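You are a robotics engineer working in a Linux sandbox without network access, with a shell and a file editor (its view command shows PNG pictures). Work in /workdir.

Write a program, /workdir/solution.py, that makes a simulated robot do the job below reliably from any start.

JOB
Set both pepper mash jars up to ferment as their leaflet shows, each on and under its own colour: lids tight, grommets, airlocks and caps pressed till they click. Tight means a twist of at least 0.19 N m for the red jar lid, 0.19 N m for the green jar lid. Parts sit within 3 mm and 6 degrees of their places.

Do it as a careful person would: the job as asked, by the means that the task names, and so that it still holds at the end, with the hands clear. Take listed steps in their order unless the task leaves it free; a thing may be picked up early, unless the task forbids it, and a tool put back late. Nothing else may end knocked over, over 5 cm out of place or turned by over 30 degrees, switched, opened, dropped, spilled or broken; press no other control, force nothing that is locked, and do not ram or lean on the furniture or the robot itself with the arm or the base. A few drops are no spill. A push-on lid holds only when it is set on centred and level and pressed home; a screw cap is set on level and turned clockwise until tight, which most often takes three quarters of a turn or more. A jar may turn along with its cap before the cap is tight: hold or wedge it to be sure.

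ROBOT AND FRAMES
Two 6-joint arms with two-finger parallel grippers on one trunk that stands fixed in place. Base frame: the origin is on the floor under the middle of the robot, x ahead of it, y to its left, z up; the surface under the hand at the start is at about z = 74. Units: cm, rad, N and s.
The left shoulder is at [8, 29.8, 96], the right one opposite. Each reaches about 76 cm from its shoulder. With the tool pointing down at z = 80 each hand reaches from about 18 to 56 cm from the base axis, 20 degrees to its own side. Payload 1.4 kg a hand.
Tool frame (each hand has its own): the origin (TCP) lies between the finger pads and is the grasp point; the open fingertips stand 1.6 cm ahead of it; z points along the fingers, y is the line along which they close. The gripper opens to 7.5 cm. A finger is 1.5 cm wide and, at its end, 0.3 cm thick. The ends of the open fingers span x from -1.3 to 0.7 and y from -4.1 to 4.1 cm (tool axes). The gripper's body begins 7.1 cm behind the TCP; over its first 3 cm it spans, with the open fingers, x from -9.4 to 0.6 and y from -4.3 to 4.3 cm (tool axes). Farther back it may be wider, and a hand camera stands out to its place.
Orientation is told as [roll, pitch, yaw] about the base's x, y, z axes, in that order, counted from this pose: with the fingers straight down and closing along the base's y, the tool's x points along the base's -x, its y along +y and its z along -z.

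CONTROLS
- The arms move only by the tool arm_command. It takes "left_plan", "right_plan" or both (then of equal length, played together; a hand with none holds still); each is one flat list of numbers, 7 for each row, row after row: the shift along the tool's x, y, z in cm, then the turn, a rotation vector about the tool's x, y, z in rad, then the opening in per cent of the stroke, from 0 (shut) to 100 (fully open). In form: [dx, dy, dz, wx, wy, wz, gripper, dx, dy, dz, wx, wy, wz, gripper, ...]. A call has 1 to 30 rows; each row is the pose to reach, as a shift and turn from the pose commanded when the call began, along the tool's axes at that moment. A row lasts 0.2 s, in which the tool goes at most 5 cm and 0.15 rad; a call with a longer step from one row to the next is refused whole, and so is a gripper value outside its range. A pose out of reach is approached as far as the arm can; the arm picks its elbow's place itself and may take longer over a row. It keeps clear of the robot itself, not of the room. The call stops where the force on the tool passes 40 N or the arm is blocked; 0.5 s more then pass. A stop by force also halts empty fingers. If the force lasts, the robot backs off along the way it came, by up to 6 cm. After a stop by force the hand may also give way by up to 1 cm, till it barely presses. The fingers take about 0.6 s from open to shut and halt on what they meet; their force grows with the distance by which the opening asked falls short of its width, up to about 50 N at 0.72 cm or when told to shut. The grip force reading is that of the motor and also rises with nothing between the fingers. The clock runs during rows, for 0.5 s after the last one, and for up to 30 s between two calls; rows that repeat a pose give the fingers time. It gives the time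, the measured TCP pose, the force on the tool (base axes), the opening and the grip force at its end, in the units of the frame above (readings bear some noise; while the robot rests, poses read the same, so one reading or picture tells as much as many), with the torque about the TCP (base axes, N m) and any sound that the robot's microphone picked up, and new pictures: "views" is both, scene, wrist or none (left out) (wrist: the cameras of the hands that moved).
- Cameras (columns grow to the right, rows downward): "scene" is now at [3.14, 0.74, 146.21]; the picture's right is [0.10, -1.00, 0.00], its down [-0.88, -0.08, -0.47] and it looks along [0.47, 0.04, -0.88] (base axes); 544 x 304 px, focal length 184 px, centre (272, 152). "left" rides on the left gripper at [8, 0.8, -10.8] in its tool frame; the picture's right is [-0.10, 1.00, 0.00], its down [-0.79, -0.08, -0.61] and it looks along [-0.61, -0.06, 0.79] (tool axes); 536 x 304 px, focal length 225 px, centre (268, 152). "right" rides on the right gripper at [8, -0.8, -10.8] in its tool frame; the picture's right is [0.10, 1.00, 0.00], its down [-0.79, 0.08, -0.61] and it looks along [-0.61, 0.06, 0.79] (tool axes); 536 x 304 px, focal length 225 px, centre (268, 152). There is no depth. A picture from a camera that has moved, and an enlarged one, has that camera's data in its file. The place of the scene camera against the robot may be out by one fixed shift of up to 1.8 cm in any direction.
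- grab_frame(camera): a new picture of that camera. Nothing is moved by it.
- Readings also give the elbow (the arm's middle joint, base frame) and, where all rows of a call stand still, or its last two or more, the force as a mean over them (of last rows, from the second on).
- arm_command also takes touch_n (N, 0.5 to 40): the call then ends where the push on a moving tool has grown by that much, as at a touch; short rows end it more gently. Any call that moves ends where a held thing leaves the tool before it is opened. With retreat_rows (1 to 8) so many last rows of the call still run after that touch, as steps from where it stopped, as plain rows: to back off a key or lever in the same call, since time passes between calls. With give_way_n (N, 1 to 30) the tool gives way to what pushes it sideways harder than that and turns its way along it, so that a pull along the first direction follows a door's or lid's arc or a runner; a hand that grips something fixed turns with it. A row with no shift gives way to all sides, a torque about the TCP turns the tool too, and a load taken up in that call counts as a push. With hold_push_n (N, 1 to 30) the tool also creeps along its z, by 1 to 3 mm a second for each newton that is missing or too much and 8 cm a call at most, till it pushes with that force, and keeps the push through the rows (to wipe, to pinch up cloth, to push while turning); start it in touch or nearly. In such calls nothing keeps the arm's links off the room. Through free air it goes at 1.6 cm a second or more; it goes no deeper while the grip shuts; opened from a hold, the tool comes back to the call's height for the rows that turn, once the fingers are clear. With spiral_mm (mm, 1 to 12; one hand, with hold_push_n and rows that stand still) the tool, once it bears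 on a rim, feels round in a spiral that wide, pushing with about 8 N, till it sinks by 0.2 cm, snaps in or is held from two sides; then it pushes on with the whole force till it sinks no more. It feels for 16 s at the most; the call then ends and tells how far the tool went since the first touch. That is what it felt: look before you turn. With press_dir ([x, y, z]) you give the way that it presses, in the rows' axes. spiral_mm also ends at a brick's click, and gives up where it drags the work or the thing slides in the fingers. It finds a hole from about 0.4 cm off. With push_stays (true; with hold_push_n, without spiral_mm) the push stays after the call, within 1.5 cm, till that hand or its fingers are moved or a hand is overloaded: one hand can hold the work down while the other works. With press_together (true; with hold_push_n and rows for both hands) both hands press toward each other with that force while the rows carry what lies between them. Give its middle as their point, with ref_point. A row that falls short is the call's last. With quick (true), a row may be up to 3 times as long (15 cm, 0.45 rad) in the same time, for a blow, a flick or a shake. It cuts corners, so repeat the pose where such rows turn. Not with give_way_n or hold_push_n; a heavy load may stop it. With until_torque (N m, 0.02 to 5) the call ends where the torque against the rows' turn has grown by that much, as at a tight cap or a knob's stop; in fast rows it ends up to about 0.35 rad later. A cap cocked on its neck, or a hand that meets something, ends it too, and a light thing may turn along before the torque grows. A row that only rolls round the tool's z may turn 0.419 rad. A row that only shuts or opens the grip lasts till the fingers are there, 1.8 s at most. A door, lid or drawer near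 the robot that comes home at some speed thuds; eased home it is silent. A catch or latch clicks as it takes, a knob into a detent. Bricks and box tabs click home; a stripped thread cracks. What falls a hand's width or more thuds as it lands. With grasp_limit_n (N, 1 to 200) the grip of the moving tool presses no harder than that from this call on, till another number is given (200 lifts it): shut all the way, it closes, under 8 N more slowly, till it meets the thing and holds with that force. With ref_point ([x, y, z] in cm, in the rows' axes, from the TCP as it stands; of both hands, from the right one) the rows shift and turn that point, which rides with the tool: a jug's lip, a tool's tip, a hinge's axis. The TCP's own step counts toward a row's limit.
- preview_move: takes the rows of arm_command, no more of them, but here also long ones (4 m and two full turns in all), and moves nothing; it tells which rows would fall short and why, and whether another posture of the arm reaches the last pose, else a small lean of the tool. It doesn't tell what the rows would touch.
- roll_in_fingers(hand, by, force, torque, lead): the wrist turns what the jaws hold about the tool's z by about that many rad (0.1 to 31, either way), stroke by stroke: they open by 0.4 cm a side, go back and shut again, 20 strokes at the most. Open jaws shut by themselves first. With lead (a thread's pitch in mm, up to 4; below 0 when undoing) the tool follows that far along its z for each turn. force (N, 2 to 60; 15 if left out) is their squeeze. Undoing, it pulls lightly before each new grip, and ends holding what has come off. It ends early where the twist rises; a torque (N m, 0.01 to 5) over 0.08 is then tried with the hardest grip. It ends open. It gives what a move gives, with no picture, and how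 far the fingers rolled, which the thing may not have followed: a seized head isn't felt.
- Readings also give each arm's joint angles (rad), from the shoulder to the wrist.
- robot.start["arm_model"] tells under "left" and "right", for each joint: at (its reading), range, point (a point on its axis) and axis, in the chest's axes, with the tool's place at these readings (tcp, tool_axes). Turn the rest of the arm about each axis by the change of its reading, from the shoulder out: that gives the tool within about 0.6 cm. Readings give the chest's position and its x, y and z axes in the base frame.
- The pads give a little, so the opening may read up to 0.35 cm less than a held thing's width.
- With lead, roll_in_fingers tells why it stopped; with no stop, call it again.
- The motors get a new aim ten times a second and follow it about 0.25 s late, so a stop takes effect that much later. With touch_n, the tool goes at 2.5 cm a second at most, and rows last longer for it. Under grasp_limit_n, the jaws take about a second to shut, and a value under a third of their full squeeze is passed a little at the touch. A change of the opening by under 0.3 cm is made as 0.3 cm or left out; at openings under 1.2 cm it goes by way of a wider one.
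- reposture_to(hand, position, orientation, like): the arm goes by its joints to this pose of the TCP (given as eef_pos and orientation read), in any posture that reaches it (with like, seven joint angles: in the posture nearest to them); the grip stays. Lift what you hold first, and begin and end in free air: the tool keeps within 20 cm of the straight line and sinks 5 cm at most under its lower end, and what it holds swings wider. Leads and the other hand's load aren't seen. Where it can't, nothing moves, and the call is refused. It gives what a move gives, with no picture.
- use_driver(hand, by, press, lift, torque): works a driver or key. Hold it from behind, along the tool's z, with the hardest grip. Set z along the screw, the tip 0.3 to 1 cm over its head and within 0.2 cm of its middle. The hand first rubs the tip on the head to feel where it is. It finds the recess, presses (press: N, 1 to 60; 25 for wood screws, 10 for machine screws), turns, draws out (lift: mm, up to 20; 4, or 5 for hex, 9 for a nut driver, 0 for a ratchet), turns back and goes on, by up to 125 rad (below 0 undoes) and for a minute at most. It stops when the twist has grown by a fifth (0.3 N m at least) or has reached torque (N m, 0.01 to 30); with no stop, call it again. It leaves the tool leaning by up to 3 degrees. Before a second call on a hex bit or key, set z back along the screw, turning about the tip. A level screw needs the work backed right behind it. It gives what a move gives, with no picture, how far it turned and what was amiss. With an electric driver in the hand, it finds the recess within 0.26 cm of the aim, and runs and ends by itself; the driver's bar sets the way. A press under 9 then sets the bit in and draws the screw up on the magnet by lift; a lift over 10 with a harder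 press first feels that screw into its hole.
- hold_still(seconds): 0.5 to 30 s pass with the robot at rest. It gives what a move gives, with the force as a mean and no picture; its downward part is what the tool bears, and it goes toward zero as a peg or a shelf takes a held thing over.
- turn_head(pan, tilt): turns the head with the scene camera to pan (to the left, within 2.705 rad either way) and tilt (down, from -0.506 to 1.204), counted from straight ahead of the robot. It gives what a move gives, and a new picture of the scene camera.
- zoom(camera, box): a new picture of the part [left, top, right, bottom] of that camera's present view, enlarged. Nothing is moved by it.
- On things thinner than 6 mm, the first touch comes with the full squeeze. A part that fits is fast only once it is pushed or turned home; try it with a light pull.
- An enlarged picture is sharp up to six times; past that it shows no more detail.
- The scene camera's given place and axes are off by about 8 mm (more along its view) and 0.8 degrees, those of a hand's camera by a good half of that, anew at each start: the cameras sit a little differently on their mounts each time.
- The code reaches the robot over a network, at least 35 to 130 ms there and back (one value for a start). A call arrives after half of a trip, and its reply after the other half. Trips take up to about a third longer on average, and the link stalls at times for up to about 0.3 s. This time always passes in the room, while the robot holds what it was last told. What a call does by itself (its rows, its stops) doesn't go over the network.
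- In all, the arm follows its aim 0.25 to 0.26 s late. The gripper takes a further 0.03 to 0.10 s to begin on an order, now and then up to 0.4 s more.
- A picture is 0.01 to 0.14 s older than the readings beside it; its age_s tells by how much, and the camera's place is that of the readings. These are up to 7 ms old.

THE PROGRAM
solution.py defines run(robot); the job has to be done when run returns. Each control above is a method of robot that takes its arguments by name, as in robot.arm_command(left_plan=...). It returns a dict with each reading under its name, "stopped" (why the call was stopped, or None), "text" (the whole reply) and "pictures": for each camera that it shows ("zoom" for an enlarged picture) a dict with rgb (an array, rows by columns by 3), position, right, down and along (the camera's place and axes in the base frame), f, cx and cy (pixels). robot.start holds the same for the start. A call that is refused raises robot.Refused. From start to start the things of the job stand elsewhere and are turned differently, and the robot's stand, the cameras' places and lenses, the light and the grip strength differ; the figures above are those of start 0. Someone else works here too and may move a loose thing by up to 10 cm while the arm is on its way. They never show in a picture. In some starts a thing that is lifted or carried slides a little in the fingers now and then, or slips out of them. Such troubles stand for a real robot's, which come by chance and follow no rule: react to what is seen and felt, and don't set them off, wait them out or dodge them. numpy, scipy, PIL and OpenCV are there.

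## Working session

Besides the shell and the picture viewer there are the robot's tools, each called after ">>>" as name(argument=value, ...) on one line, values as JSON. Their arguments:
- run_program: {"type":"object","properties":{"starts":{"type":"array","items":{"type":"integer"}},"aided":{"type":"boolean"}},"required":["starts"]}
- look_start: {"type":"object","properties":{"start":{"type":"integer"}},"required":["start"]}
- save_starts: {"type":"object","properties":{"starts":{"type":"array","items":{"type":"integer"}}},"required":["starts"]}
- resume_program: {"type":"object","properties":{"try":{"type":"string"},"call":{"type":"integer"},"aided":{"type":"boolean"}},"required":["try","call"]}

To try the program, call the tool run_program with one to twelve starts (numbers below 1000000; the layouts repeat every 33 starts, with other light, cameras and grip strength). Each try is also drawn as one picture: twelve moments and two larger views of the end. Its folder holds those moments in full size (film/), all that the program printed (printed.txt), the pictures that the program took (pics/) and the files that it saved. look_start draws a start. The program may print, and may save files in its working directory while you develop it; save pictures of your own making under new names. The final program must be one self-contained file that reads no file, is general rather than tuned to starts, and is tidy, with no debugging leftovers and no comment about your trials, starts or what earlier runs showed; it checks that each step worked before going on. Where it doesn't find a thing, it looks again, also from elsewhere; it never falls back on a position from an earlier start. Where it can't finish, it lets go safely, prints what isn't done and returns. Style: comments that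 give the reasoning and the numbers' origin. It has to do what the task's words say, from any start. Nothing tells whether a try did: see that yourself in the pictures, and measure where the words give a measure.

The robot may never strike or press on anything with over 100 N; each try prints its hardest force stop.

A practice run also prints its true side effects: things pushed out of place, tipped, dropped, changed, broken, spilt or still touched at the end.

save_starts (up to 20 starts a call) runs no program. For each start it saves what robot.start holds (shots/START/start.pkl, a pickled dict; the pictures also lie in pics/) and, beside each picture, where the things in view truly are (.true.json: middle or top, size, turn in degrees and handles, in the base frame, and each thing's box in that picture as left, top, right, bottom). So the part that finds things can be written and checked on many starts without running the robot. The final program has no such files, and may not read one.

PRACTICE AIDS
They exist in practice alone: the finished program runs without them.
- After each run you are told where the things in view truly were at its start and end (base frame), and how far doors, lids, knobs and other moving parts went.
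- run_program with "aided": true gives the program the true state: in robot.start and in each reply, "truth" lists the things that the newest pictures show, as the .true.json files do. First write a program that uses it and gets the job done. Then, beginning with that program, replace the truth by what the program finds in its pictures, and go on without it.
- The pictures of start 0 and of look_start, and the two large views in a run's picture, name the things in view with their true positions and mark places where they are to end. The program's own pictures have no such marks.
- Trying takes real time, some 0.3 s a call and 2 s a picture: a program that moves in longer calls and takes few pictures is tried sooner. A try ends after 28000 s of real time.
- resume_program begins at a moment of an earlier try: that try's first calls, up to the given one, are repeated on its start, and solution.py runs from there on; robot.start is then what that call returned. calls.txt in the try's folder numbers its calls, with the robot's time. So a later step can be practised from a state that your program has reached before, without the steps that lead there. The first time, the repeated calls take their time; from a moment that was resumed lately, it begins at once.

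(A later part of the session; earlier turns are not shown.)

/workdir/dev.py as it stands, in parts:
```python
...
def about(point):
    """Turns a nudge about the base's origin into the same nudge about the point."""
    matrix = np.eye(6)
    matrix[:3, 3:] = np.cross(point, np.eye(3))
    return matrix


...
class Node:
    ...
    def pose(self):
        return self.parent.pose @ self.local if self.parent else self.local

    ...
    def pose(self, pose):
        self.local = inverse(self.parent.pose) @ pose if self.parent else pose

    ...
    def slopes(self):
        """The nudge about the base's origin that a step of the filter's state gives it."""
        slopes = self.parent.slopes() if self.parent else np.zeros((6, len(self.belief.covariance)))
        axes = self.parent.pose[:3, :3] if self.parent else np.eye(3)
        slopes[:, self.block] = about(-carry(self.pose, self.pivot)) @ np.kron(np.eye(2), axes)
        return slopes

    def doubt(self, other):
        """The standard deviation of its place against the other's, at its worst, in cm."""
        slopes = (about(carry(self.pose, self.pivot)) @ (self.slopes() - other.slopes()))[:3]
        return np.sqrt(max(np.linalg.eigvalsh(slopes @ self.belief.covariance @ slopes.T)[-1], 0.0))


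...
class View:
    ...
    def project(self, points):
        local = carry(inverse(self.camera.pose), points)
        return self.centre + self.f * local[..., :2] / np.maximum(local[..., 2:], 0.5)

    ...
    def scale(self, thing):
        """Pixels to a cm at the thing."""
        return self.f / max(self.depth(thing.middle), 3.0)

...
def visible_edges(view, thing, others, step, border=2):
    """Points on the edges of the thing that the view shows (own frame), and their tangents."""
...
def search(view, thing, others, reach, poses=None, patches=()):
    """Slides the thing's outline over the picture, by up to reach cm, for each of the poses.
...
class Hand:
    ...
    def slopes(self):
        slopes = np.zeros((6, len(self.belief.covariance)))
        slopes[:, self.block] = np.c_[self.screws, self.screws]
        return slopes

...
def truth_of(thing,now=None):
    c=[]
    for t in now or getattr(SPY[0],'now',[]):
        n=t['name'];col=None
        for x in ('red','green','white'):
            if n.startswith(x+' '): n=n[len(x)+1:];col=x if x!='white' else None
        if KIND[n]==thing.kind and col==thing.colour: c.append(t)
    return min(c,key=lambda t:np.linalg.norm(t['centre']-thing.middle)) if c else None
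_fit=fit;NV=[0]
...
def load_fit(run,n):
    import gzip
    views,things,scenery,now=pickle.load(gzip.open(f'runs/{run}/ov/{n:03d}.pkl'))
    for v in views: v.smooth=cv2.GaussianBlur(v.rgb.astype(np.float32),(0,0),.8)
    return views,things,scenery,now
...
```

View /workdir/tmp/a.png

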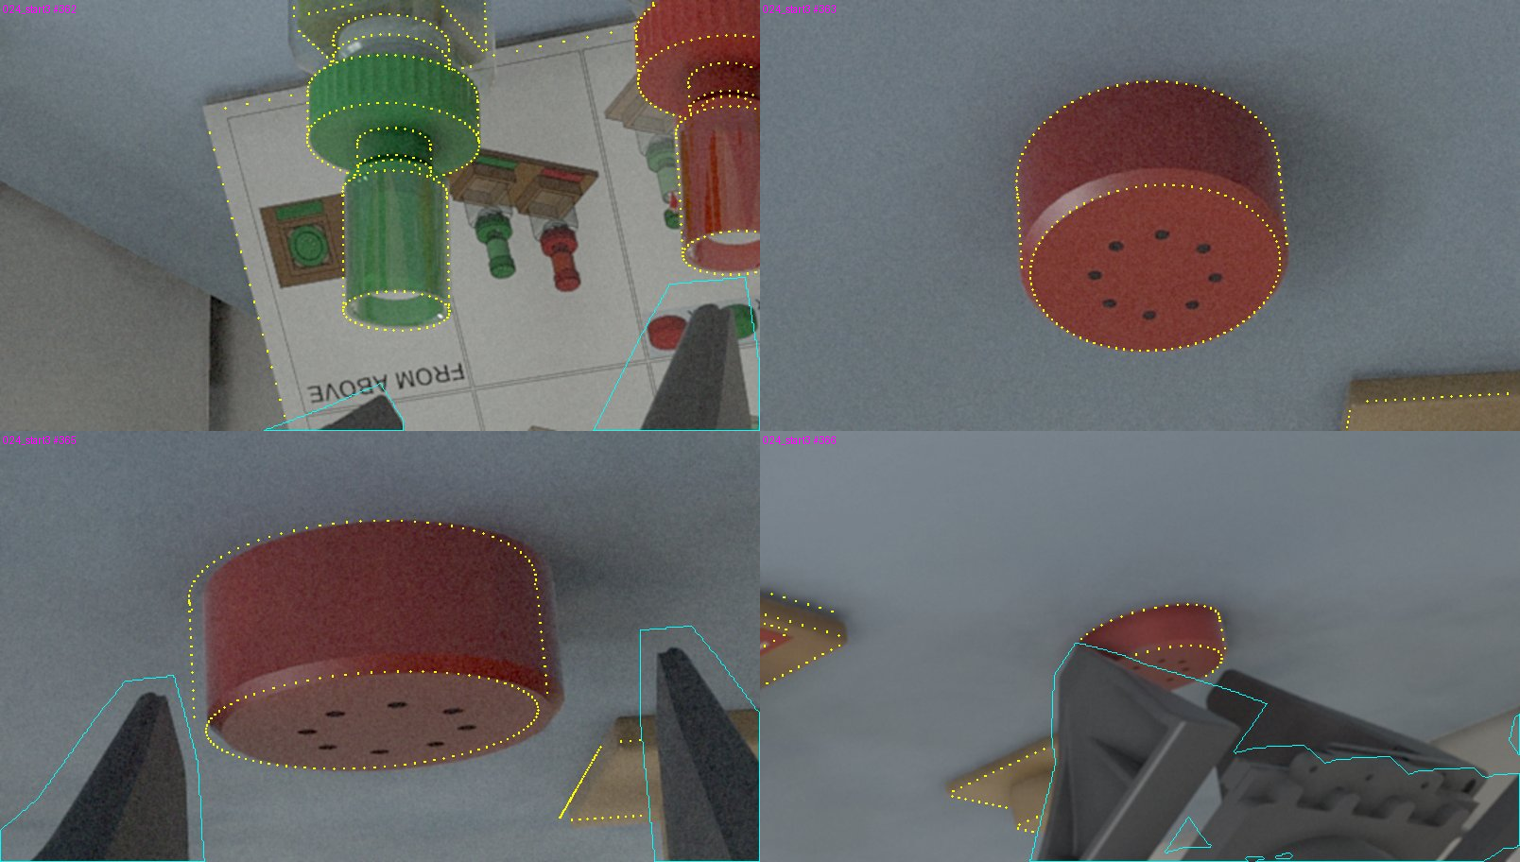

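```bash
cd /workdir && cat > tmp/t1.py <<'E'
from dev import *
import dev
for n in (363,364,365):
  views,things,sc,now=load_fit('024_start3',n);v=views[0];b=v.camera.belief
  cap=[t for t in things if t.name=='red cap'][0]
  S=(about(cap.middle)@(cap.slopes()-v.camera.slopes()))[:3];S=v.camera.pose[:3,:3].T@S
  print(n,'sd cam axes',np.sqrt(np.diag(S@b.covariance@S.T)),'scale',v.scale(cap),cap.middle,truth_of(cap,now)['centre'])
  for t in things:
    l,_=visible_edges(v,t,sc,max(0.12, 4.0 / v.scale(t)))
    if len(l)>=10: s,_,sl=search(v,t,sc,np.clip(0.3 + 3.5 * t.doubt(v.camera), 0.5, 4.0));print('  ',t.name,len(l),'doubt %.2f score %.2f'%(t.doubt(v.camera),s),sl/v.scale(t))
  p0=v.project(cap.middle);m=dev._fit(views,things,sc);print('  moved',(v.project(cap.middle)-p0)/v.scale(cap),{t.name:round(x,2) for t,x in m.items()})
E
./py tmp/t1.py
```

```text
363 sd cam axes [0.19 0.14 0.18] scale 47.190334917886766 [55.64 33.17 74.71] [56.0, 32.1, 74.8]
   rack 26 doubt 0.19 score 0.91 [ 0.09 -0.64]
   red cap 159 doubt 0.21 score 0.86 [ 0.09 -0.09]
  moved [ 0.12 -0.13] {'leaflet': 0.83, 'stand': 0.56, 'rack': 0.87, 'red lid': 0.81, 'green lid': 0.86, 'red cap': 0.91, 'red jar': 0.48, 'green jar': 0.74, 'red grommet': 0.0, 'green grommet': 0.57, 'red airlock': 0.42, 'green airlock': 0.43, 'weight': 0.48}
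364 sd cam axes [0.23 0.24 0.19] scale 19.708307059065927 [55.63 33.16 74.71] [56.0, 32.1, 74.8]
   stand 34 doubt 0.26 score 0.84 [0.18 0.55]
   rack 124 doubt 0.31 score 0.78 [0.45 0.36]
   red cap 104 doubt 0.29 score 0.79 [0.27 0.18]
  moved [0.38 0.3 ] {'stand': 0.14, 'rack': 0.91, 'red cap': 0.76}
365 sd cam axes [0.1  0.11 0.08] scale 61.96821298013301 [55.65 33.16 74.71] [56.0, 32.1, 74.8]
   rack 52 doubt 0.15 score 0.71 [-0.09 -0.09]
   red cap 158 doubt 0.13 score 0.77 [ 0.   -0.09]
  moved [-0.18 -0.11] {'rack': 0.55, 'red cap': 0.63}
```

```bash
cd /workdir && cat > tmp/t2.py <<'E'
from dev import *
import glob,gzip,sys
for run in ('024_start13','024_start5'):
  last={}
  N=len(glob.glob(f'runs/{run}/ov/*.gz')+glob.glob(f'runs/{run}/ov/*.pkl'))
  for n in range(20,N,3):
    v,things,sc,now=pickle.load(gzip.open(f'runs/{run}/ov/{n:03d}.pkl'))
    for j in now:
        if 'mash jar' in j['name']:
            for w in now:
                d=np.array(w['centre'])-j['centre']
                if 'weight' in w['name'] and np.hypot(*d[:2])<1 and d[2]<2.6:
                    last.setdefault(j['name'],[]).append('%d:%d,%d'%(n,round(10*d[0]),round(10*d[1])))
  for k,x in last.items(): print(run,k,' '.join(x[:40:2]))
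E
./py tmp/t2.py; grep -A3 "before release" runs/024_start13/log.txt | cut -c1-120 | grep -v "second\|pick\|==\|--"; grep "==" runs/024_start13/log.txt | tr '\n' ' '; grep -o "pick.*#[0-9]*" runs/024_start13/log.txt | sed 's/\[.*#/#/' | tr '\n' ' '
```

```text
024_start13 red mash jar 56:1,-2 62:1,-2 68:1,-2 74:1,-2 80:1,-2 86:1,-2 92:1,-1 98:0,-2 104:0,-1 110:0,-1 116:0,-1 122:0,-1 128:0,-1 134:0,-1 140:0,-1 146:0,-1 152:0,-1 158:0,-1 164:0,-1 170:1,-1
024_start13 green mash jar 77:-1,1 83:-1,1 89:-1,1 95:-1,1 101:-1,1 107:-1,1 113:-1,1 119:-1,1 125:0,1 131:0,1 137:-1,0 143:0,2 149:0,2 155:0,2 161:0,2 167:0,2 173:0,2 179:0,2 185:0,2 191:0,3
024_start5 red mash jar 50:-2,1 56:-2,1 62:-2,1 68:-2,1 74:-2,1 80:-2,1 86:-2,1 92:-2,0 98:-2,0 104:-2,0 110:-2,0 116:-1,0 122:-2,0 128:-2,0 134:-2,0 140:-2,0 146:-2,0 152:-2,0 158:-2,0 164:-2,0
024_start5 green mash jar 68:-1,0 74:-1,0 80:-1,0 86:-1,0 92:-1,-1 98:-1,-1 104:-1,-1 110:-2,1 116:-1,2 122:-1,2 128:-1,2 134:-1,2 140:-1,2 146:-1,2 152:-1,2 158:-1,2 164:-1,2 170:-1,2 176:-1,2 182:-1,2
  before release t141 est [-0.07  0.  ] z 7.41 tilt 0.2 | true [0. 0.] z 7.30 tilt 1/0 #54 met -1.00 -1.00
  look t145 est [ 0.04 -0.12] z 5.87 tilt 0.0 | true [ 0.1 -0.2] z 5.80 tilt 0/0 #56 met 0.73 0.35
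  before release t188 est [-0.   -0.02] z 7.69 tilt 0.3 | true [0.  0.1] z 7.60 tilt 1/0 #76 met -1.00 -1.00
  look t192 est [-0.   -0.02] z 5.81 tilt 0.0 | true [-0.1  0.1] z 5.80 tilt 0/0 #78 met 0.76 0.41
== red jar t28 call 15 == green jar t67 call 58 == red weight t104 call 94 == green weight t145 call 139 == red lid t192 call 192 == green lid t339 call 326 == red grommet t540 call 534 == green grommet t596 call 588 == red airlock t641 call 633 == green airlock t674 call 662 == red bell t724 call 705 == green bell t758 call 738 == red cap t797 call 778 == green cap t846 call 823 pick red jar #6 pick green jar #22 pick weight #36 pick weight #56 pick red lid #78 pick green lid #102 pick red grommet #154 pick green grommet #176 pick red airlock #192 pick green airlock #203 pick bell #219 pick bell #233 pick red cap #249 pick green cap #265 
```

```bash
cd /workdir && ls -la . src tmp old | head -120 && wc -l src/*.py
```

```text
.:
total 308
drwxr-xr-x  9 agent agent   4096 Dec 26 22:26 .
drwxr-xr-x 22 root  root    4096 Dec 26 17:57 ..
-rw-r--r--  1 agent agent   1578 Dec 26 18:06 base0.py
-rw-r--r--  1 agent agent    266 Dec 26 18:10 bp.py
-rw-r--r--  1 agent agent  99505 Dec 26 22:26 dev.py
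-rw-r--r--  1 agent agent     51 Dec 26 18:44 ex.sh
-rw-r--r--  1 agent agent   4857 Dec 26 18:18 kin.py
-rw-r--r--  1 agent agent    761 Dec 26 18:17 kin0.py
-rw-r--r--  1 agent agent   1628 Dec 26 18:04 lay.py
-rw-r--r--  1 agent agent     38 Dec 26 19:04 mk.sh
-rw-r--r--  1 agent agent   4426 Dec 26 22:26 mock.py
-rw-r--r--  1 agent agent    553 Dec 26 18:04 mont.py
drwxr-xr-x  5 agent agent   4096 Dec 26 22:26 old
-rw-r--r--  1 agent agent    337 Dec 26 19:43 ov.py
drwxr-xr-x  2 agent agent   4096 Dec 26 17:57 pics
-rw-r--r--  1 agent agent   1163 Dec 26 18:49 plot.py
-rwxr-xr-x  1 agent agent    103 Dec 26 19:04 py
-rw-r--r--  1 agent agent   1015 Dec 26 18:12 rect.py
drwxr-xr-x 75 agent agent   4096 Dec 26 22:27 runs
drwxr-xr-x 22 agent agent   4096 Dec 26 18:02 shots
-rw-r--r--  1 agent agent 102542 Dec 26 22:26 solution.py
drwxr-xr-x  2 agent agent   4096 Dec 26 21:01 src
drwxr-xr-x  3 agent agent   4096 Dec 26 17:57 start0
drwxr-xr-x  2 agent agent   4096 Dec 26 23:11 tmp

old:
total 72
drwxr-xr-x 5 agent agent  4096 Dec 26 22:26 .
drwxr-xr-x 9 agent agent  4096 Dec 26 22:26 ..
-rw-r--r-- 1 agent agent  1714 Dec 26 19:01 c_shapes.py
-rw-r--r-- 1 agent agent 16096 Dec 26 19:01 d_vision1.py
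-rw-r--r-- 1 agent agent 29055 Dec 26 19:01 dev1.py
drwxr-xr-x 2 agent agent  4096 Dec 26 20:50 src_ctx4
drwxr-xr-x 2 agent agent  4096 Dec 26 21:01 src_ctx5
drwxr-xr-x 2 agent agent  4096 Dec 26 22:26 src_ctx6

src:
total 128
drwxr-xr-x 2 agent agent  4096 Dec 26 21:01 .
drwxr-xr-x 9 agent agent  4096 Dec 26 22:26 ..
-rw-r--r-- 1 agent agent   546 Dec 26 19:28 a_head.py
-rw-r--r-- 1 agent agent  5774 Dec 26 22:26 b_kin.py
-rw-r--r-- 1 agent agent  5870 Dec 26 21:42 c_shapes.py
-rw-r--r-- 1 agent agent  4983 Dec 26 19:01 d_belief.py
-rw-r--r-- 1 agent agent 13866 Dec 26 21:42 e_vision.py
-rw-r--r-- 1 agent agent  7557 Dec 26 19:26 f_survey.py
-rw-r--r-- 1 agent agent 13194 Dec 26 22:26 g_hand.py
-rw-r--r-- 1 agent agent 14054 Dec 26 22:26 h_bench.py
-rw-r--r-- 1 agent agent  7510 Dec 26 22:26 i_grips.py
-rw-r--r-- 1 agent agent  5456 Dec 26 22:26 j_job.py
-rw-r--r-- 1 agent agent 12809 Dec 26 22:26 k_fit.py
-rw-r--r-- 1 agent agent  2202 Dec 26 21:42 l_run.py

tmp:
total 315108
drwxr-xr-x 2 agent agent      4096 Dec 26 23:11 .
drwxr-xr-x 9 agent agent      4096 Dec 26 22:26 ..
-rw-r--r-- 1 agent agent       825 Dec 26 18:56 P.json
-rw-r--r-- 1 agent agent   1217757 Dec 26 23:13 a.png
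-rw-r--r-- 1 agent agent       510 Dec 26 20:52 al.py
-rw-r--r-- 1 agent agent   1599208 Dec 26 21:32 b.png
-rw-r--r-- 1 agent agent      3123 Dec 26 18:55 ba.py
-rw-r--r-- 1 agent agent       145 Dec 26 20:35 bl.py
-rw-r--r-- 1 agent agent 223350401 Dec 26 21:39 cal.pkl
-rw-r--r-- 1 agent agent      1601 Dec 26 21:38 cal.py
-rw-r--r-- 1 agent agent     30642 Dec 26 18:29 calib_prog.py
-rw-r--r-- 1 agent agent      1320 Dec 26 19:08 col.py
-rw-r--r-- 1 agent agent      1478 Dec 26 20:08 db.py
-rw-r--r-- 1 agent agent      5684 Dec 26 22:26 devtools.py
-rw-r--r-- 1 agent agent      1776 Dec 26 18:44 e1.py
-rw-r--r-- 1 agent agent       810 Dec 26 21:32 e10.py
-rw-r--r-- 1 agent agent      4846 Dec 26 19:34 e2.py
-rw-r--r-- 1 agent agent      4976 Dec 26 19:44 e3.py
-rw-r--r-- 1 agent agent      5871 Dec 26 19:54 e4.py
-rw-r--r-- 1 agent agent      2396 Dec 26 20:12 e5.py
-rw-r--r-- 1 agent agent      3325 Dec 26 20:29 e6.py
-rw-r--r-- 1 agent agent      2266 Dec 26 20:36 e7.py
-rw-r--r-- 1 agent agent      2807 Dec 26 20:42 e8.py
-rw-r--r-- 1 agent agent      3037 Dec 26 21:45 e9.py
-rw-r--r-- 1 agent agent     11249 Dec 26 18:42 em.pkl
-rw-r--r-- 1 agent agent      2154 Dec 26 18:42 em.py
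-rw-r--r-- 1 agent agent      2265 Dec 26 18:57 em2.py
-rw-r--r-- 1 agent agent   1301359 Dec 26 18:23 f.png
-rw-r--r-- 1 agent agent      2751 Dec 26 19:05 f1.py
-rw-r--r-- 1 agent agent      2231 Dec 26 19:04 fcal.py
-rw-r--r-- 1 agent agent  45500783 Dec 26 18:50 fing.pkl
-rw-r--r-- 1 agent agent      1397 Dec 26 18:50 fing.py
-rw-r--r-- 1 agent agent       584 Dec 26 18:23 finger.py
-rw-r--r-- 1 agent agent        83 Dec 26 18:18 head.py
-rw-r--r-- 1 agent agent      1709 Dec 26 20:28 jg.py
-rw-r--r-- 1 agent agent       602 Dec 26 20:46 jp.py
-rw-r--r-- 1 agent agent       769 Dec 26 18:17 k.py
-rw-r--r-- 1 agent agent       552 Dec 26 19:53 ld.py
-rw-r--r-- 1 agent agent    615320 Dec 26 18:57 loc.pkl
-rw-r--r-- 1 agent agent       777 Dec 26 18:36 loc_all.py
-rw-r--r-- 1 agent agent     36018 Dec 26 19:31 maps.pkl
-rw-r--r-- 1 agent agent       632 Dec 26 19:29 mkmaps.py
-rw-r--r-- 1 agent agent       587 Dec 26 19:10 mos.py
-rw-r--r-- 1 agent agent       464 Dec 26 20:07 mv.py
-rw-r--r-- 1 agent agent      1346 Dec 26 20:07 nz.py
-rw-r--r-- 1 agent agent      1860 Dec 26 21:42 pl.py
-rw-r--r-- 1 agent agent       842 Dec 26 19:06 plate.py
-rw-r--r-- 1 agent agent     58309 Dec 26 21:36 prev.pkl
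-rw-r--r-- 1 agent agent      2224 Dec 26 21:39 prof.py
-rw-r--r-- 1 agent agent       511 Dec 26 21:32 q1.py
-rw-r--r-- 1 agent agent      1141 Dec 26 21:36 q2.py
-rw-r--r-- 1 agent agent      1142 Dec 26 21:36 q3.py
-rw-r--r-- 1 agent agent       457 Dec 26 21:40 q4.py
-rw-r--r-- 1 agent agent       526 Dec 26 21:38 raw.py
-rw-r--r-- 1 agent agent      1544 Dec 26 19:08 room.py
-rw-r--r-- 1 agent agent  48660969 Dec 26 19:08 scenes.pkl
-rw-r--r-- 1 agent agent       679 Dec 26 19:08 scenes.py
-rw-r--r-- 1 agent agent      2208 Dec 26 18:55 shapes_p.py
-rw-r--r-- 1 agent agent      1536 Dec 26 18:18 simple.py
-rw-r--r-- 1 agent agent       843 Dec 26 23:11 st.py
-rw-r--r-- 1 agent agent      1097 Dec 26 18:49 stiff.py
-rw-r--r-- 1 agent agent      1413 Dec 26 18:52 stiff2.py
   11 src/a_head.py
  142 src/b_kin.py
  111 src/c_shapes.py
  123 src/d_belief.py
  263 src/e_vision.py
  137 src/f_survey.py
  242 src/g_hand.py
  241 src/h_bench.py
  137 src/i_grips.py
  119 src/j_job.py
  265 src/k_fit.py
   59 src/l_run.py
 1850 total
```

```bash
cd /workdir && cat src/a_head.py src/b_kin.py src/c_shapes.py src/d_belief.py
```

```text
"""Sets both pepper mash jars up to ferment, in the order of their leaflet.

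The scene camera finds the parts. From then on one Kalman filter keeps the poses of all
parts, the cameras' mounts and the errors of the arms' joints, and every picture of a hand
camera corrects it by the edges of the parts' known shapes. Each part is picked up with a
lean of the hand that also reaches its place, or else is first put down nearer.
"""
import cv2
import numpy as np
from scipy.spatial.distance import cdist
from scipy.spatial.transform import Rotation


# ---------------------------------------------------------------------------
# Rigid poses and the arm's kinematics (cm, rad; poses are 4 x 4 matrices)
# ---------------------------------------------------------------------------

SIDE = {"left": 1, "right": -1}
TOOL_DOWN = np.diag([-1.0, 1.0, -1.0])  # the tool's axes at orientation [0, 0, 0]
UP = np.array([0.0, 0.0, 1.0])

# Link lengths and joint ranges, from robot.start["arm_model"]. The third of the
# seven joints that are read is a dummy and is left out everywhere.
YAW_AXIS = np.array([6.0, 30.0, 96.0])
SHOULDER_OUT, UPPER_ARM, FOREARM, ELBOW_STRAIGHT = 2.0, 26.41, 25.22, 0.24
WRIST_LINK, HAND_LENGTH, HAND_CRANK = 7.40, 16.63, 4.40
JOINT_LOW = np.array([-2.58, -1.53, ELBOW_STRAIGHT, -1.536, 0.035, -2.06])
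JOINT_HIGH = np.array([3.01, 2.05, 3.05, 1.536, 3.10, 2.06])


def turn(axis, angle):
    """Rotation matrices about x, y or z (axis 0, 1, 2); angle may be an array."""
    angle = np.asarray(angle, float)
    i, j = (axis + 1) % 3, (axis + 2) % 3
    R = np.zeros(angle.shape + (3, 3))
    R[..., axis, axis] = 1.0
    R[..., i, i] = R[..., j, j] = np.cos(angle)
    R[..., j, i] = np.sin(angle)
    R[..., i, j] = -np.sin(angle)
    return R


def frame(R=np.eye(3), p=(0.0, 0.0, 0.0)):
    R, p = np.asarray(R, float), np.asarray(p, float)
    M = np.zeros(np.broadcast_shapes(R.shape[:-2], p.shape[:-1]) + (4, 4))
    M[..., :3, :3], M[..., :3, 3], M[..., 3, 3] = R, p, 1.0
    return M


def shift(x=0.0, y=0.0, z=0.0):
    return frame(p=(x, y, z))


def inverse(M):
    Rt = np.swapaxes(M[..., :3, :3], -1, -2)
    return frame(Rt, -(Rt @ M[..., :3, 3:])[..., 0])


def carry(M, points):
    """Points given in the frame M, in M's parent frame."""
    return np.asarray(points, float) @ np.swapaxes(M[..., :3, :3], -1, -2) + (
        M[..., None, :3, 3] if M.ndim > 2 else M[:3, 3])


def rotvec(R):
    return Rotation.from_matrix(R).as_rotvec()


def rotmat(vector):
    return Rotation.from_rotvec(vector).as_matrix()


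def unit(v):
    return v / np.maximum(np.linalg.norm(v, axis=-1, keepdims=True), 1e-9)


def wrap(angle, period=2 * np.pi):
    return (angle + period / 2) % period - period / 2


def tool_pose(point, heading=0.0, lean=0.0):
    """The fingers point down and, by lean, towards the heading; they close level."""
    return frame(turn(2, heading) @ turn(1, -np.asarray(lean, float)) @ TOOL_DOWN, point)


def between(A, B, share):
    """Poses on the straight way from A to B."""
    share = np.asarray(share, float)[:, None]
    return frame(A[:3, :3] @ rotmat(share * rotvec(A[:3, :3].T @ B[:3, :3])),
                 A[:3, 3] + share * (B[:3, 3] - A[:3, 3]))


def links(q, side):
    """Frames of upper arm, forearm, wrist link, roll motor and tool at joint angles q."""
    q = np.asarray(q, float)
    yaw = turn(2, -side * q[..., 0])
    upper = yaw @ turn(1, q[..., 1])
    fore = yaw @ turn(1, q[..., 1] + q[..., 2] - ELBOW_STRAIGHT)
    wrist = yaw @ turn(1, q[..., 1] + q[..., 2] + q[..., 3])
    motor = wrist @ turn(0, -side * (q[..., 4] - np.pi / 2))
    tool = motor @ turn(2, -side * q[..., 5])
    p0 = YAW_AXIS * [1, side, 1] + SHOULDER_OUT * yaw[..., 0]
    p1 = p0 + UPPER_ARM * upper[..., 2]
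    p2 = p1 + FOREARM * fore[..., 2]
    p3 = p2 + WRIST_LINK * wrist[..., 2]
    p4 = p3 + HAND_CRANK * tool[..., 0] + HAND_LENGTH * tool[..., 2]
    return [frame(*f) for f in ((upper, p0), (fore, p1), (wrist, p2), (motor, p3), (tool, p4))]


def forward(q, side):
    return links(q, side)[-1]


def solve(M, side):
    """Joint angles (elbow up) for tool poses M, and how far they keep from their limits.

    The margin is in rad; below zero the pose is out of reach.
    """
    R = M[..., :3, :3]
    v = M[..., :3, 3] - HAND_CRANK * R[..., 0] - HAND_LENGTH * R[..., 2] - YAW_AXIS * [1, side, 1]
    azimuth = np.arctan2(v[..., 1], v[..., 0])
    R = turn(2, -azimuth) @ R
    pitch = np.arctan2(R[..., 0, 2], R[..., 2, 2])
    pitch = wrap(pitch - 2.4) + 2.4
    sideways = -np.arcsin(np.clip(R[..., 1, 2], -1, 1))
    roll = np.arctan2(R[..., 1, 0], R[..., 1, 1])
    out = np.hypot(v[..., 0], v[..., 1]) - SHOULDER_OUT - WRIST_LINK * np.sin(pitch)
    rise = v[..., 2] - WRIST_LINK * np.cos(pitch)
    cosine = (out ** 2 + rise ** 2 - UPPER_ARM ** 2 - FOREARM ** 2) / (2 * UPPER_ARM * FOREARM)
    bend = np.arccos(np.clip(cosine, -1, 1))
    shoulder = np.arctan2(out, rise) - np.arctan2(FOREARM * np.sin(bend), UPPER_ARM + FOREARM * np.cos(bend))
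    elbow = bend + ELBOW_STRAIGHT
    q = np.stack([-side * azimuth, shoulder, elbow, pitch - shoulder - elbow,
                  np.pi / 2 - side * sideways, -side * roll], -1)
    margin = np.minimum(q - JOINT_LOW, JOINT_HIGH - q).min(-1)
    return q, np.where(cosine > 1, 1 - cosine, margin)


def jacobian(q, side):
    """Columns: the shift at the base's origin and the turn that each joint gives the tool."""
    upper, fore, wrist, motor, _ = links(q, side)
    axes = np.stack([np.broadcast_to(-side * UP, upper[..., :3, 1].shape), upper[..., :3, 1], fore[..., :3, 1],
                     wrist[..., :3, 1], -side * wrist[..., :3, 0], -side * motor[..., :3, 2]], -2)
    points = np.stack([np.broadcast_to(YAW_AXIS * [1, side, 1], upper[..., :3, 3].shape)]
                      + [link[..., :3, 3] for link in (upper, fore, wrist, motor, motor)], -2)
    return np.swapaxes(np.concatenate([np.cross(points, axes), axes], -1), -1, -2)


def torques(q, side, point, force):
    """Joint torques (N m) with which the tool exerts a force at one of its points."""
    place = (forward(q, side) @ np.r_[point, 1.0])[..., :3]
    wrench = np.concatenate([np.broadcast_to(force, place.shape), np.cross(place, force)], -1)
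    return (wrench[..., None, :] @ jacobian(q, side))[..., 0, :] / 100


# ---------------------------------------------------------------------------
# The shapes of the things. Sizes are in cm, measured in close-up pictures.
# A thing's own frame has its origin under its middle, and z points up as it is fitted.
# ---------------------------------------------------------------------------

TABLE_Z = 74.0


class Shape:
    """Edges that show in a picture, and the solids behind them.

    Edges are rings (radius, height), the outlines of barrels (radius, from, to, and x and y if
    they are off the axis), and lines (point, point); the true ones may be off by blur.
    Solids are drums (radius, from, to) and boxes (low corner, high corner).
    Where a thing is of glass, only the boxes of its filling hide edges.
    """

    def __init__(self, rings=(), barrels=(), lines=(), drums=(), boxes=(), filling=None, blur=0.03):
        self.rings, self.barrels, self.drums, self.boxes, self.blur = rings, barrels, drums, boxes, blur
        self.opaque = (drums, boxes) if filling is None else ((), filling)
        self.lines = np.array(lines, float).reshape(-1, 2, 3)
        corners = [(s * r, s * r, z) for r, z0, z1 in drums for s, z in ((-1, z0), (1, z1))]
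        corners += [corner for box in boxes for corner in box]
        self.low, self.high = np.min(corners, 0), np.max(corners, 0)
        self.middle = (self.low + self.high) / 2
        self.size = np.linalg.norm(self.high - self.low) / 2

    def distance(self, points):
        """How far points in the shape's frame lie outside it."""
        out, height = np.hypot(points[..., 0], points[..., 1]), points[..., 2]
        beyond = [np.stack([out - r, np.maximum(z0 - height, height - z1)], -1) for r, z0, z1 in self.drums]
        beyond += [np.maximum(low - points, points - high) for low, high in self.boxes]
        return np.min([np.linalg.norm(np.maximum(b, 0), axis=-1) + np.minimum(b.max(-1), 0) for b in beyond], 0)

    def skin(self):
        """Points round the ends of the solids, which stand for a carried thing."""
        around = np.arange(12) * np.pi / 6
        points = [(r * np.cos(a), r * np.sin(a), z) for r, z0, z1 in self.drums for z in (z0, z1) for a in around]
        for low, high in self.boxes:
            points += list(lattice(low, high))
        return np.array(points)


def lattice(low, high):
    """27 points that fill a box."""
    return np.stack(np.meshgrid(*np.linspace(low, high, 3).T), -1).reshape(-1, 3)


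def oblong(x, y, half_x, half_y, z, trim):
    """The four edges of a level rectangle, each shortened by trim at both ends."""
    a, b = half_x - trim, half_y - trim
    return ([((x - a, y + s * half_y, z), (x + a, y + s * half_y, z)) for s in (-1, 1)]
            + [((x + s * half_x, y - b, z), (x + s * half_x, y + b, z)) for s in (-1, 1)])


def block(x, y, half_x, half_y, z0, z1):
    return np.array([(x - half_x, y - half_y, z0), (x + half_x, y + half_y, z1)])


def finger_shape(side):
    """The outline of one finger as its hand's camera sees it; the pad lies in y = 0."""
    lines = np.array(FINGER_LINES) * [1, side, 1]
    return Shape(lines=lines, boxes=[block(0, side * 0.5, 2.0, 0.5, -3.5, 1.5)], filling=[])


FINGER_LINES = [((-0.67, 0, 1.2), (-1.82, 0, -0.1)), ((-2.15, 0, -0.7), (-3.85, 0, -3.4)),
                ((0.7, 0.23, 1.3), (0.9, 0.46, -0.9)), ((1.0, 0.47, -1.5), (1.25, 1.39, -4.4))]
POCKET_X, POCKET_Y, POCKET_FLOOR = 5.79, 0.57, 1.0
LABEL_Y = -4.26

SHAPES = {
    "stand": Shape(
        lines=oblong(0, 0, 11.5, 5.56, POCKET_FLOOR, 0.3) + oblong(0, 0, 11.42, 5.48, 0, 0.3)
        + [edge for x in (-POCKET_X, POCKET_X) for edge in oblong(x, POCKET_Y, 3.68, 3.68, 3.13, 0.2)
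           + oblong(x, POCKET_Y, 2.88, 2.88, 3.13, 0.2) + oblong(x, LABEL_Y, 3.45, 0.87, POCKET_FLOOR, 0.1)],
        boxes=[block(0, 0, 11.43, 5.49, 0, POCKET_FLOOR)]
        + [block(x, POCKET_Y, 3.68, 3.68, 0, 3.13) for x in (-POCKET_X, POCKET_X)]),
    "rack": Shape(
        lines=oblong(0, 0, 2.8, 2.8, 0.44, 0.2) + oblong(0, 0, 1.36, 1.36, 2.32, 0.1)
        + oblong(0, 0, 0.54, 0.54, 2.32, 0.05),
        boxes=[block(0, 0, 2.8, 2.8, 0, 0.44), block(0, 0, 1.36, 1.36, 0, 2.32)]),
    "jar": Shape(
        rings=[(2.42, 9.1), (2.12, 9.1)],
        barrels=[(2.39, 7.6, 9.1)] + [(0.72, 0.8, 5.6, x, y) for x in (-1.82, 1.82) for y in (-1.82, 1.82)],
        lines=oblong(0, 0, 2.54, 2.54, 5.72, 0.7) + oblong(0, 0, 2.54, 2.54, 0.43, 0.7),
        drums=[(2.42, 7.0, 9.15)], boxes=[block(0, 0, 2.8, 2.8, 0, 7.2)], blur=0.12,
        filling=[block(0, 0, x, y, 0.43, 5.72) for x, y in ((2.53, 1.85), (2.32, 2.32), (1.85, 2.53))]),
    "weight": Shape(
        rings=[(1.91, 0), (1.91, 0.75), (0.72, 2.12)], barrels=[(1.91, 0, 0.75), (0.72, 0.9, 2.1)],
        drums=[(1.91, 0, 0.77), (0.72, 0, 2.14)]),
    "lid": Shape(
        rings=[(2.8, 1.73), (0.72, 1.73), (2.78, 0)], barrels=[(2.78, 0, 1.73)], drums=[(2.78, 0, 1.73)]),
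    "grommet": Shape(
        rings=[(1.19, 1.5), (0.54, 1.5), (1.19, 0.52), (0.71, 0)], barrels=[(1.19, 0.52, 1.5), (0.71, 0, 0.5)],
        drums=[(1.19, 0.52, 1.5), (0.71, 0, 0.6)]),
    "airlock": Shape(
        rings=[(1.69, 2.48), (1.69, 6.7), (0.45, 0.05), (0.83, 1.67)], barrels=[(1.68, 2.5, 6.6), (0.46, 0.1, 1.6)],
        drums=[(1.69, 2.48, 6.7), (0.45, 0, 2.0), (0.83, 1.67, 2.5), (1.3, 2.05, 2.5)], blur=0.06),
    "bell": Shape(
        rings=[(0.96, 2.94), (1.11, 2.78), (1.11, 0)], barrels=[(1.11, 0, 2.78)],
        drums=[(1.11, 0, 2.78), (0.96, 0, 2.94)]),
    "cap": Shape(
        rings=[(1.85, 1.54), (1.97, 0)], barrels=[(1.97, 0, 1.43)], drums=[(1.97, 0, 1.43), (1.85, 0, 1.54)]),
    "leaflet": Shape(
        lines=[((0, y, 0.5), (0, y, 30.0)) for y in (-21.0, 21.0)] + [((0, -20.5, 0), (0, 20.5, 0))],
        boxes=[block(0.3, 0, 0.3, 21.0, 0, 30.6)], blur=0.15),
    "left finger": finger_shape(1),
    "right finger": finger_shape(-1),
}


# ---------------------------------------------------------------------------
# What is known of the poses, and how well
# ---------------------------------------------------------------------------

def spread(across_cm, up_cm, tilt_deg, yaw_deg):
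    """How far a pose may be off: one standard deviation for each part of a nudge."""
    return np.r_[across_cm, across_cm, up_cm, np.radians([tilt_deg, tilt_deg, yaw_deg])]


def nudged(pose, step, pivot):
    """The pose shifted by step[:3] and turned by step[3:] about the pivot."""
    R = rotmat(step[3:])
    return frame(R, pivot + step[:3] - R @ pivot) @ pose


def offset_from(pose, prior, pivot):
    """The step of nudged() that leads from the prior to the pose; pivot is in their own frame."""
    return np.r_[carry(pose, pivot) - carry(prior, pivot), rotvec(pose[:3, :3] @ prior[:3, :3].T)]


def about(point):
    """Turns a nudge about the base's origin into the same nudge about the point."""
    matrix = np.eye(6)
    matrix[:3, 3:] = np.cross(point, np.eye(3))
    return matrix


class Belief:
    """An iterated Kalman filter. Its members hold their own values; it holds their covariance."""

    def __init__(self):
        self.covariance = np.zeros((0, 0))
        self.members = []

    def enrol(self, member, sigma):
        size = len(self.covariance)
        member.block = slice(size, size + len(sigma))
        self.covariance = np.pad(self.covariance, (0, len(sigma)))
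        self.members.append(member)
        self.loosen(member, sigma)

    def loosen(self, member, sigma, keep=1.0):
        """Adds doubt; keep is the share of the old error that lasts."""
        keep = np.broadcast_to(keep, len(sigma))
        self.covariance[member.block] *= keep[:, None]
        self.covariance[:, member.block] *= keep
        self.covariance[member.block, member.block] += np.diag(np.square(sigma))

    def absorb(self, rounds):
        """Takes in one measurement, which a generator makes anew after each step.

        A round gives the slopes of its residuals by the state, the residuals, their weights,
        and the size from which a residual is taken for a mistake.
        """
        size = len(self.covariance)
        moved, gain = np.zeros(size), np.eye(size)
        for slopes, found, weight, tolerance in rounds:
            step = np.zeros(size)
            for ease in (3.0, 1.5, 1.0, 1.0):
                miss = (found - slopes @ step) / (ease * tolerance)
                weighted = slopes * (weight / (1 + miss ** 2) ** 2)[:, None]
                gain = np.eye(size) + self.covariance @ (weighted.T @ slopes)
                step = np.linalg.solve(gain, self.covariance @ (weighted.T @ found) - moved)
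            moved += step
            for member in self.members:
                member.nudge(step[member.block])
        narrowed = np.linalg.solve(gain, self.covariance)
        self.covariance = (narrowed + narrowed.T) / 2


class Node:
    """A pose that rides on a parent: the table, another thing or a hand."""

    def __init__(self, belief, parent, pose, sigma, pivot=(0.0, 0.0, 0.0)):
        self.belief, self.parent, self.pivot = belief, parent, np.asarray(pivot, float)
        self.pose = pose
        belief.enrol(self, sigma)

    @property
    def pose(self):
        return self.parent.pose @ self.local if self.parent else self.local

    @pose.setter
    def pose(self, pose):
        self.local = inverse(self.parent.pose) @ pose if self.parent else pose

    def put(self, parent, pose, sigma):
        """Starts afresh on another parent; sigma is along the parent's axes."""
        self.parent = parent
        self.pose = pose
        self.belief.loosen(self, sigma, keep=0.0)

    def nudge(self, step):
        if step.any():
            self.local = nudged(self.local, step, carry(self.local, self.pivot))

    def slopes(self):
        """The nudge about the base's origin that a step of the filter's state gives it."""
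        slopes = self.parent.slopes() if self.parent else np.zeros((6, len(self.belief.covariance)))
        axes = self.parent.pose[:3, :3] if self.parent else np.eye(3)
        slopes[:, self.block] = about(-carry(self.pose, self.pivot)) @ np.kron(np.eye(2), axes)
        return slopes

    def doubt(self, other):
        """The standard deviation of its place against the other's, at its worst, in cm."""
        slopes = (about(carry(self.pose, self.pivot)) @ (self.slopes() - other.slopes()))[:3]
        return np.sqrt(max(np.linalg.eigvalsh(slopes @ self.belief.covariance @ slopes.T)[-1], 0.0))


class Thing(Node):
    def __init__(self, parent, kind, colour, pose, sigma):
        self.kind, self.colour, self.shape = kind, colour, SHAPES[kind]
        super().__init__(parent.belief, parent, pose, sigma, self.shape.middle)

    @property
    def name(self):
        return f"{self.colour} {self.kind}" if self.colour else self.kind

    @property
    def middle(self):
        return carry(self.pose, self.pivot)
```

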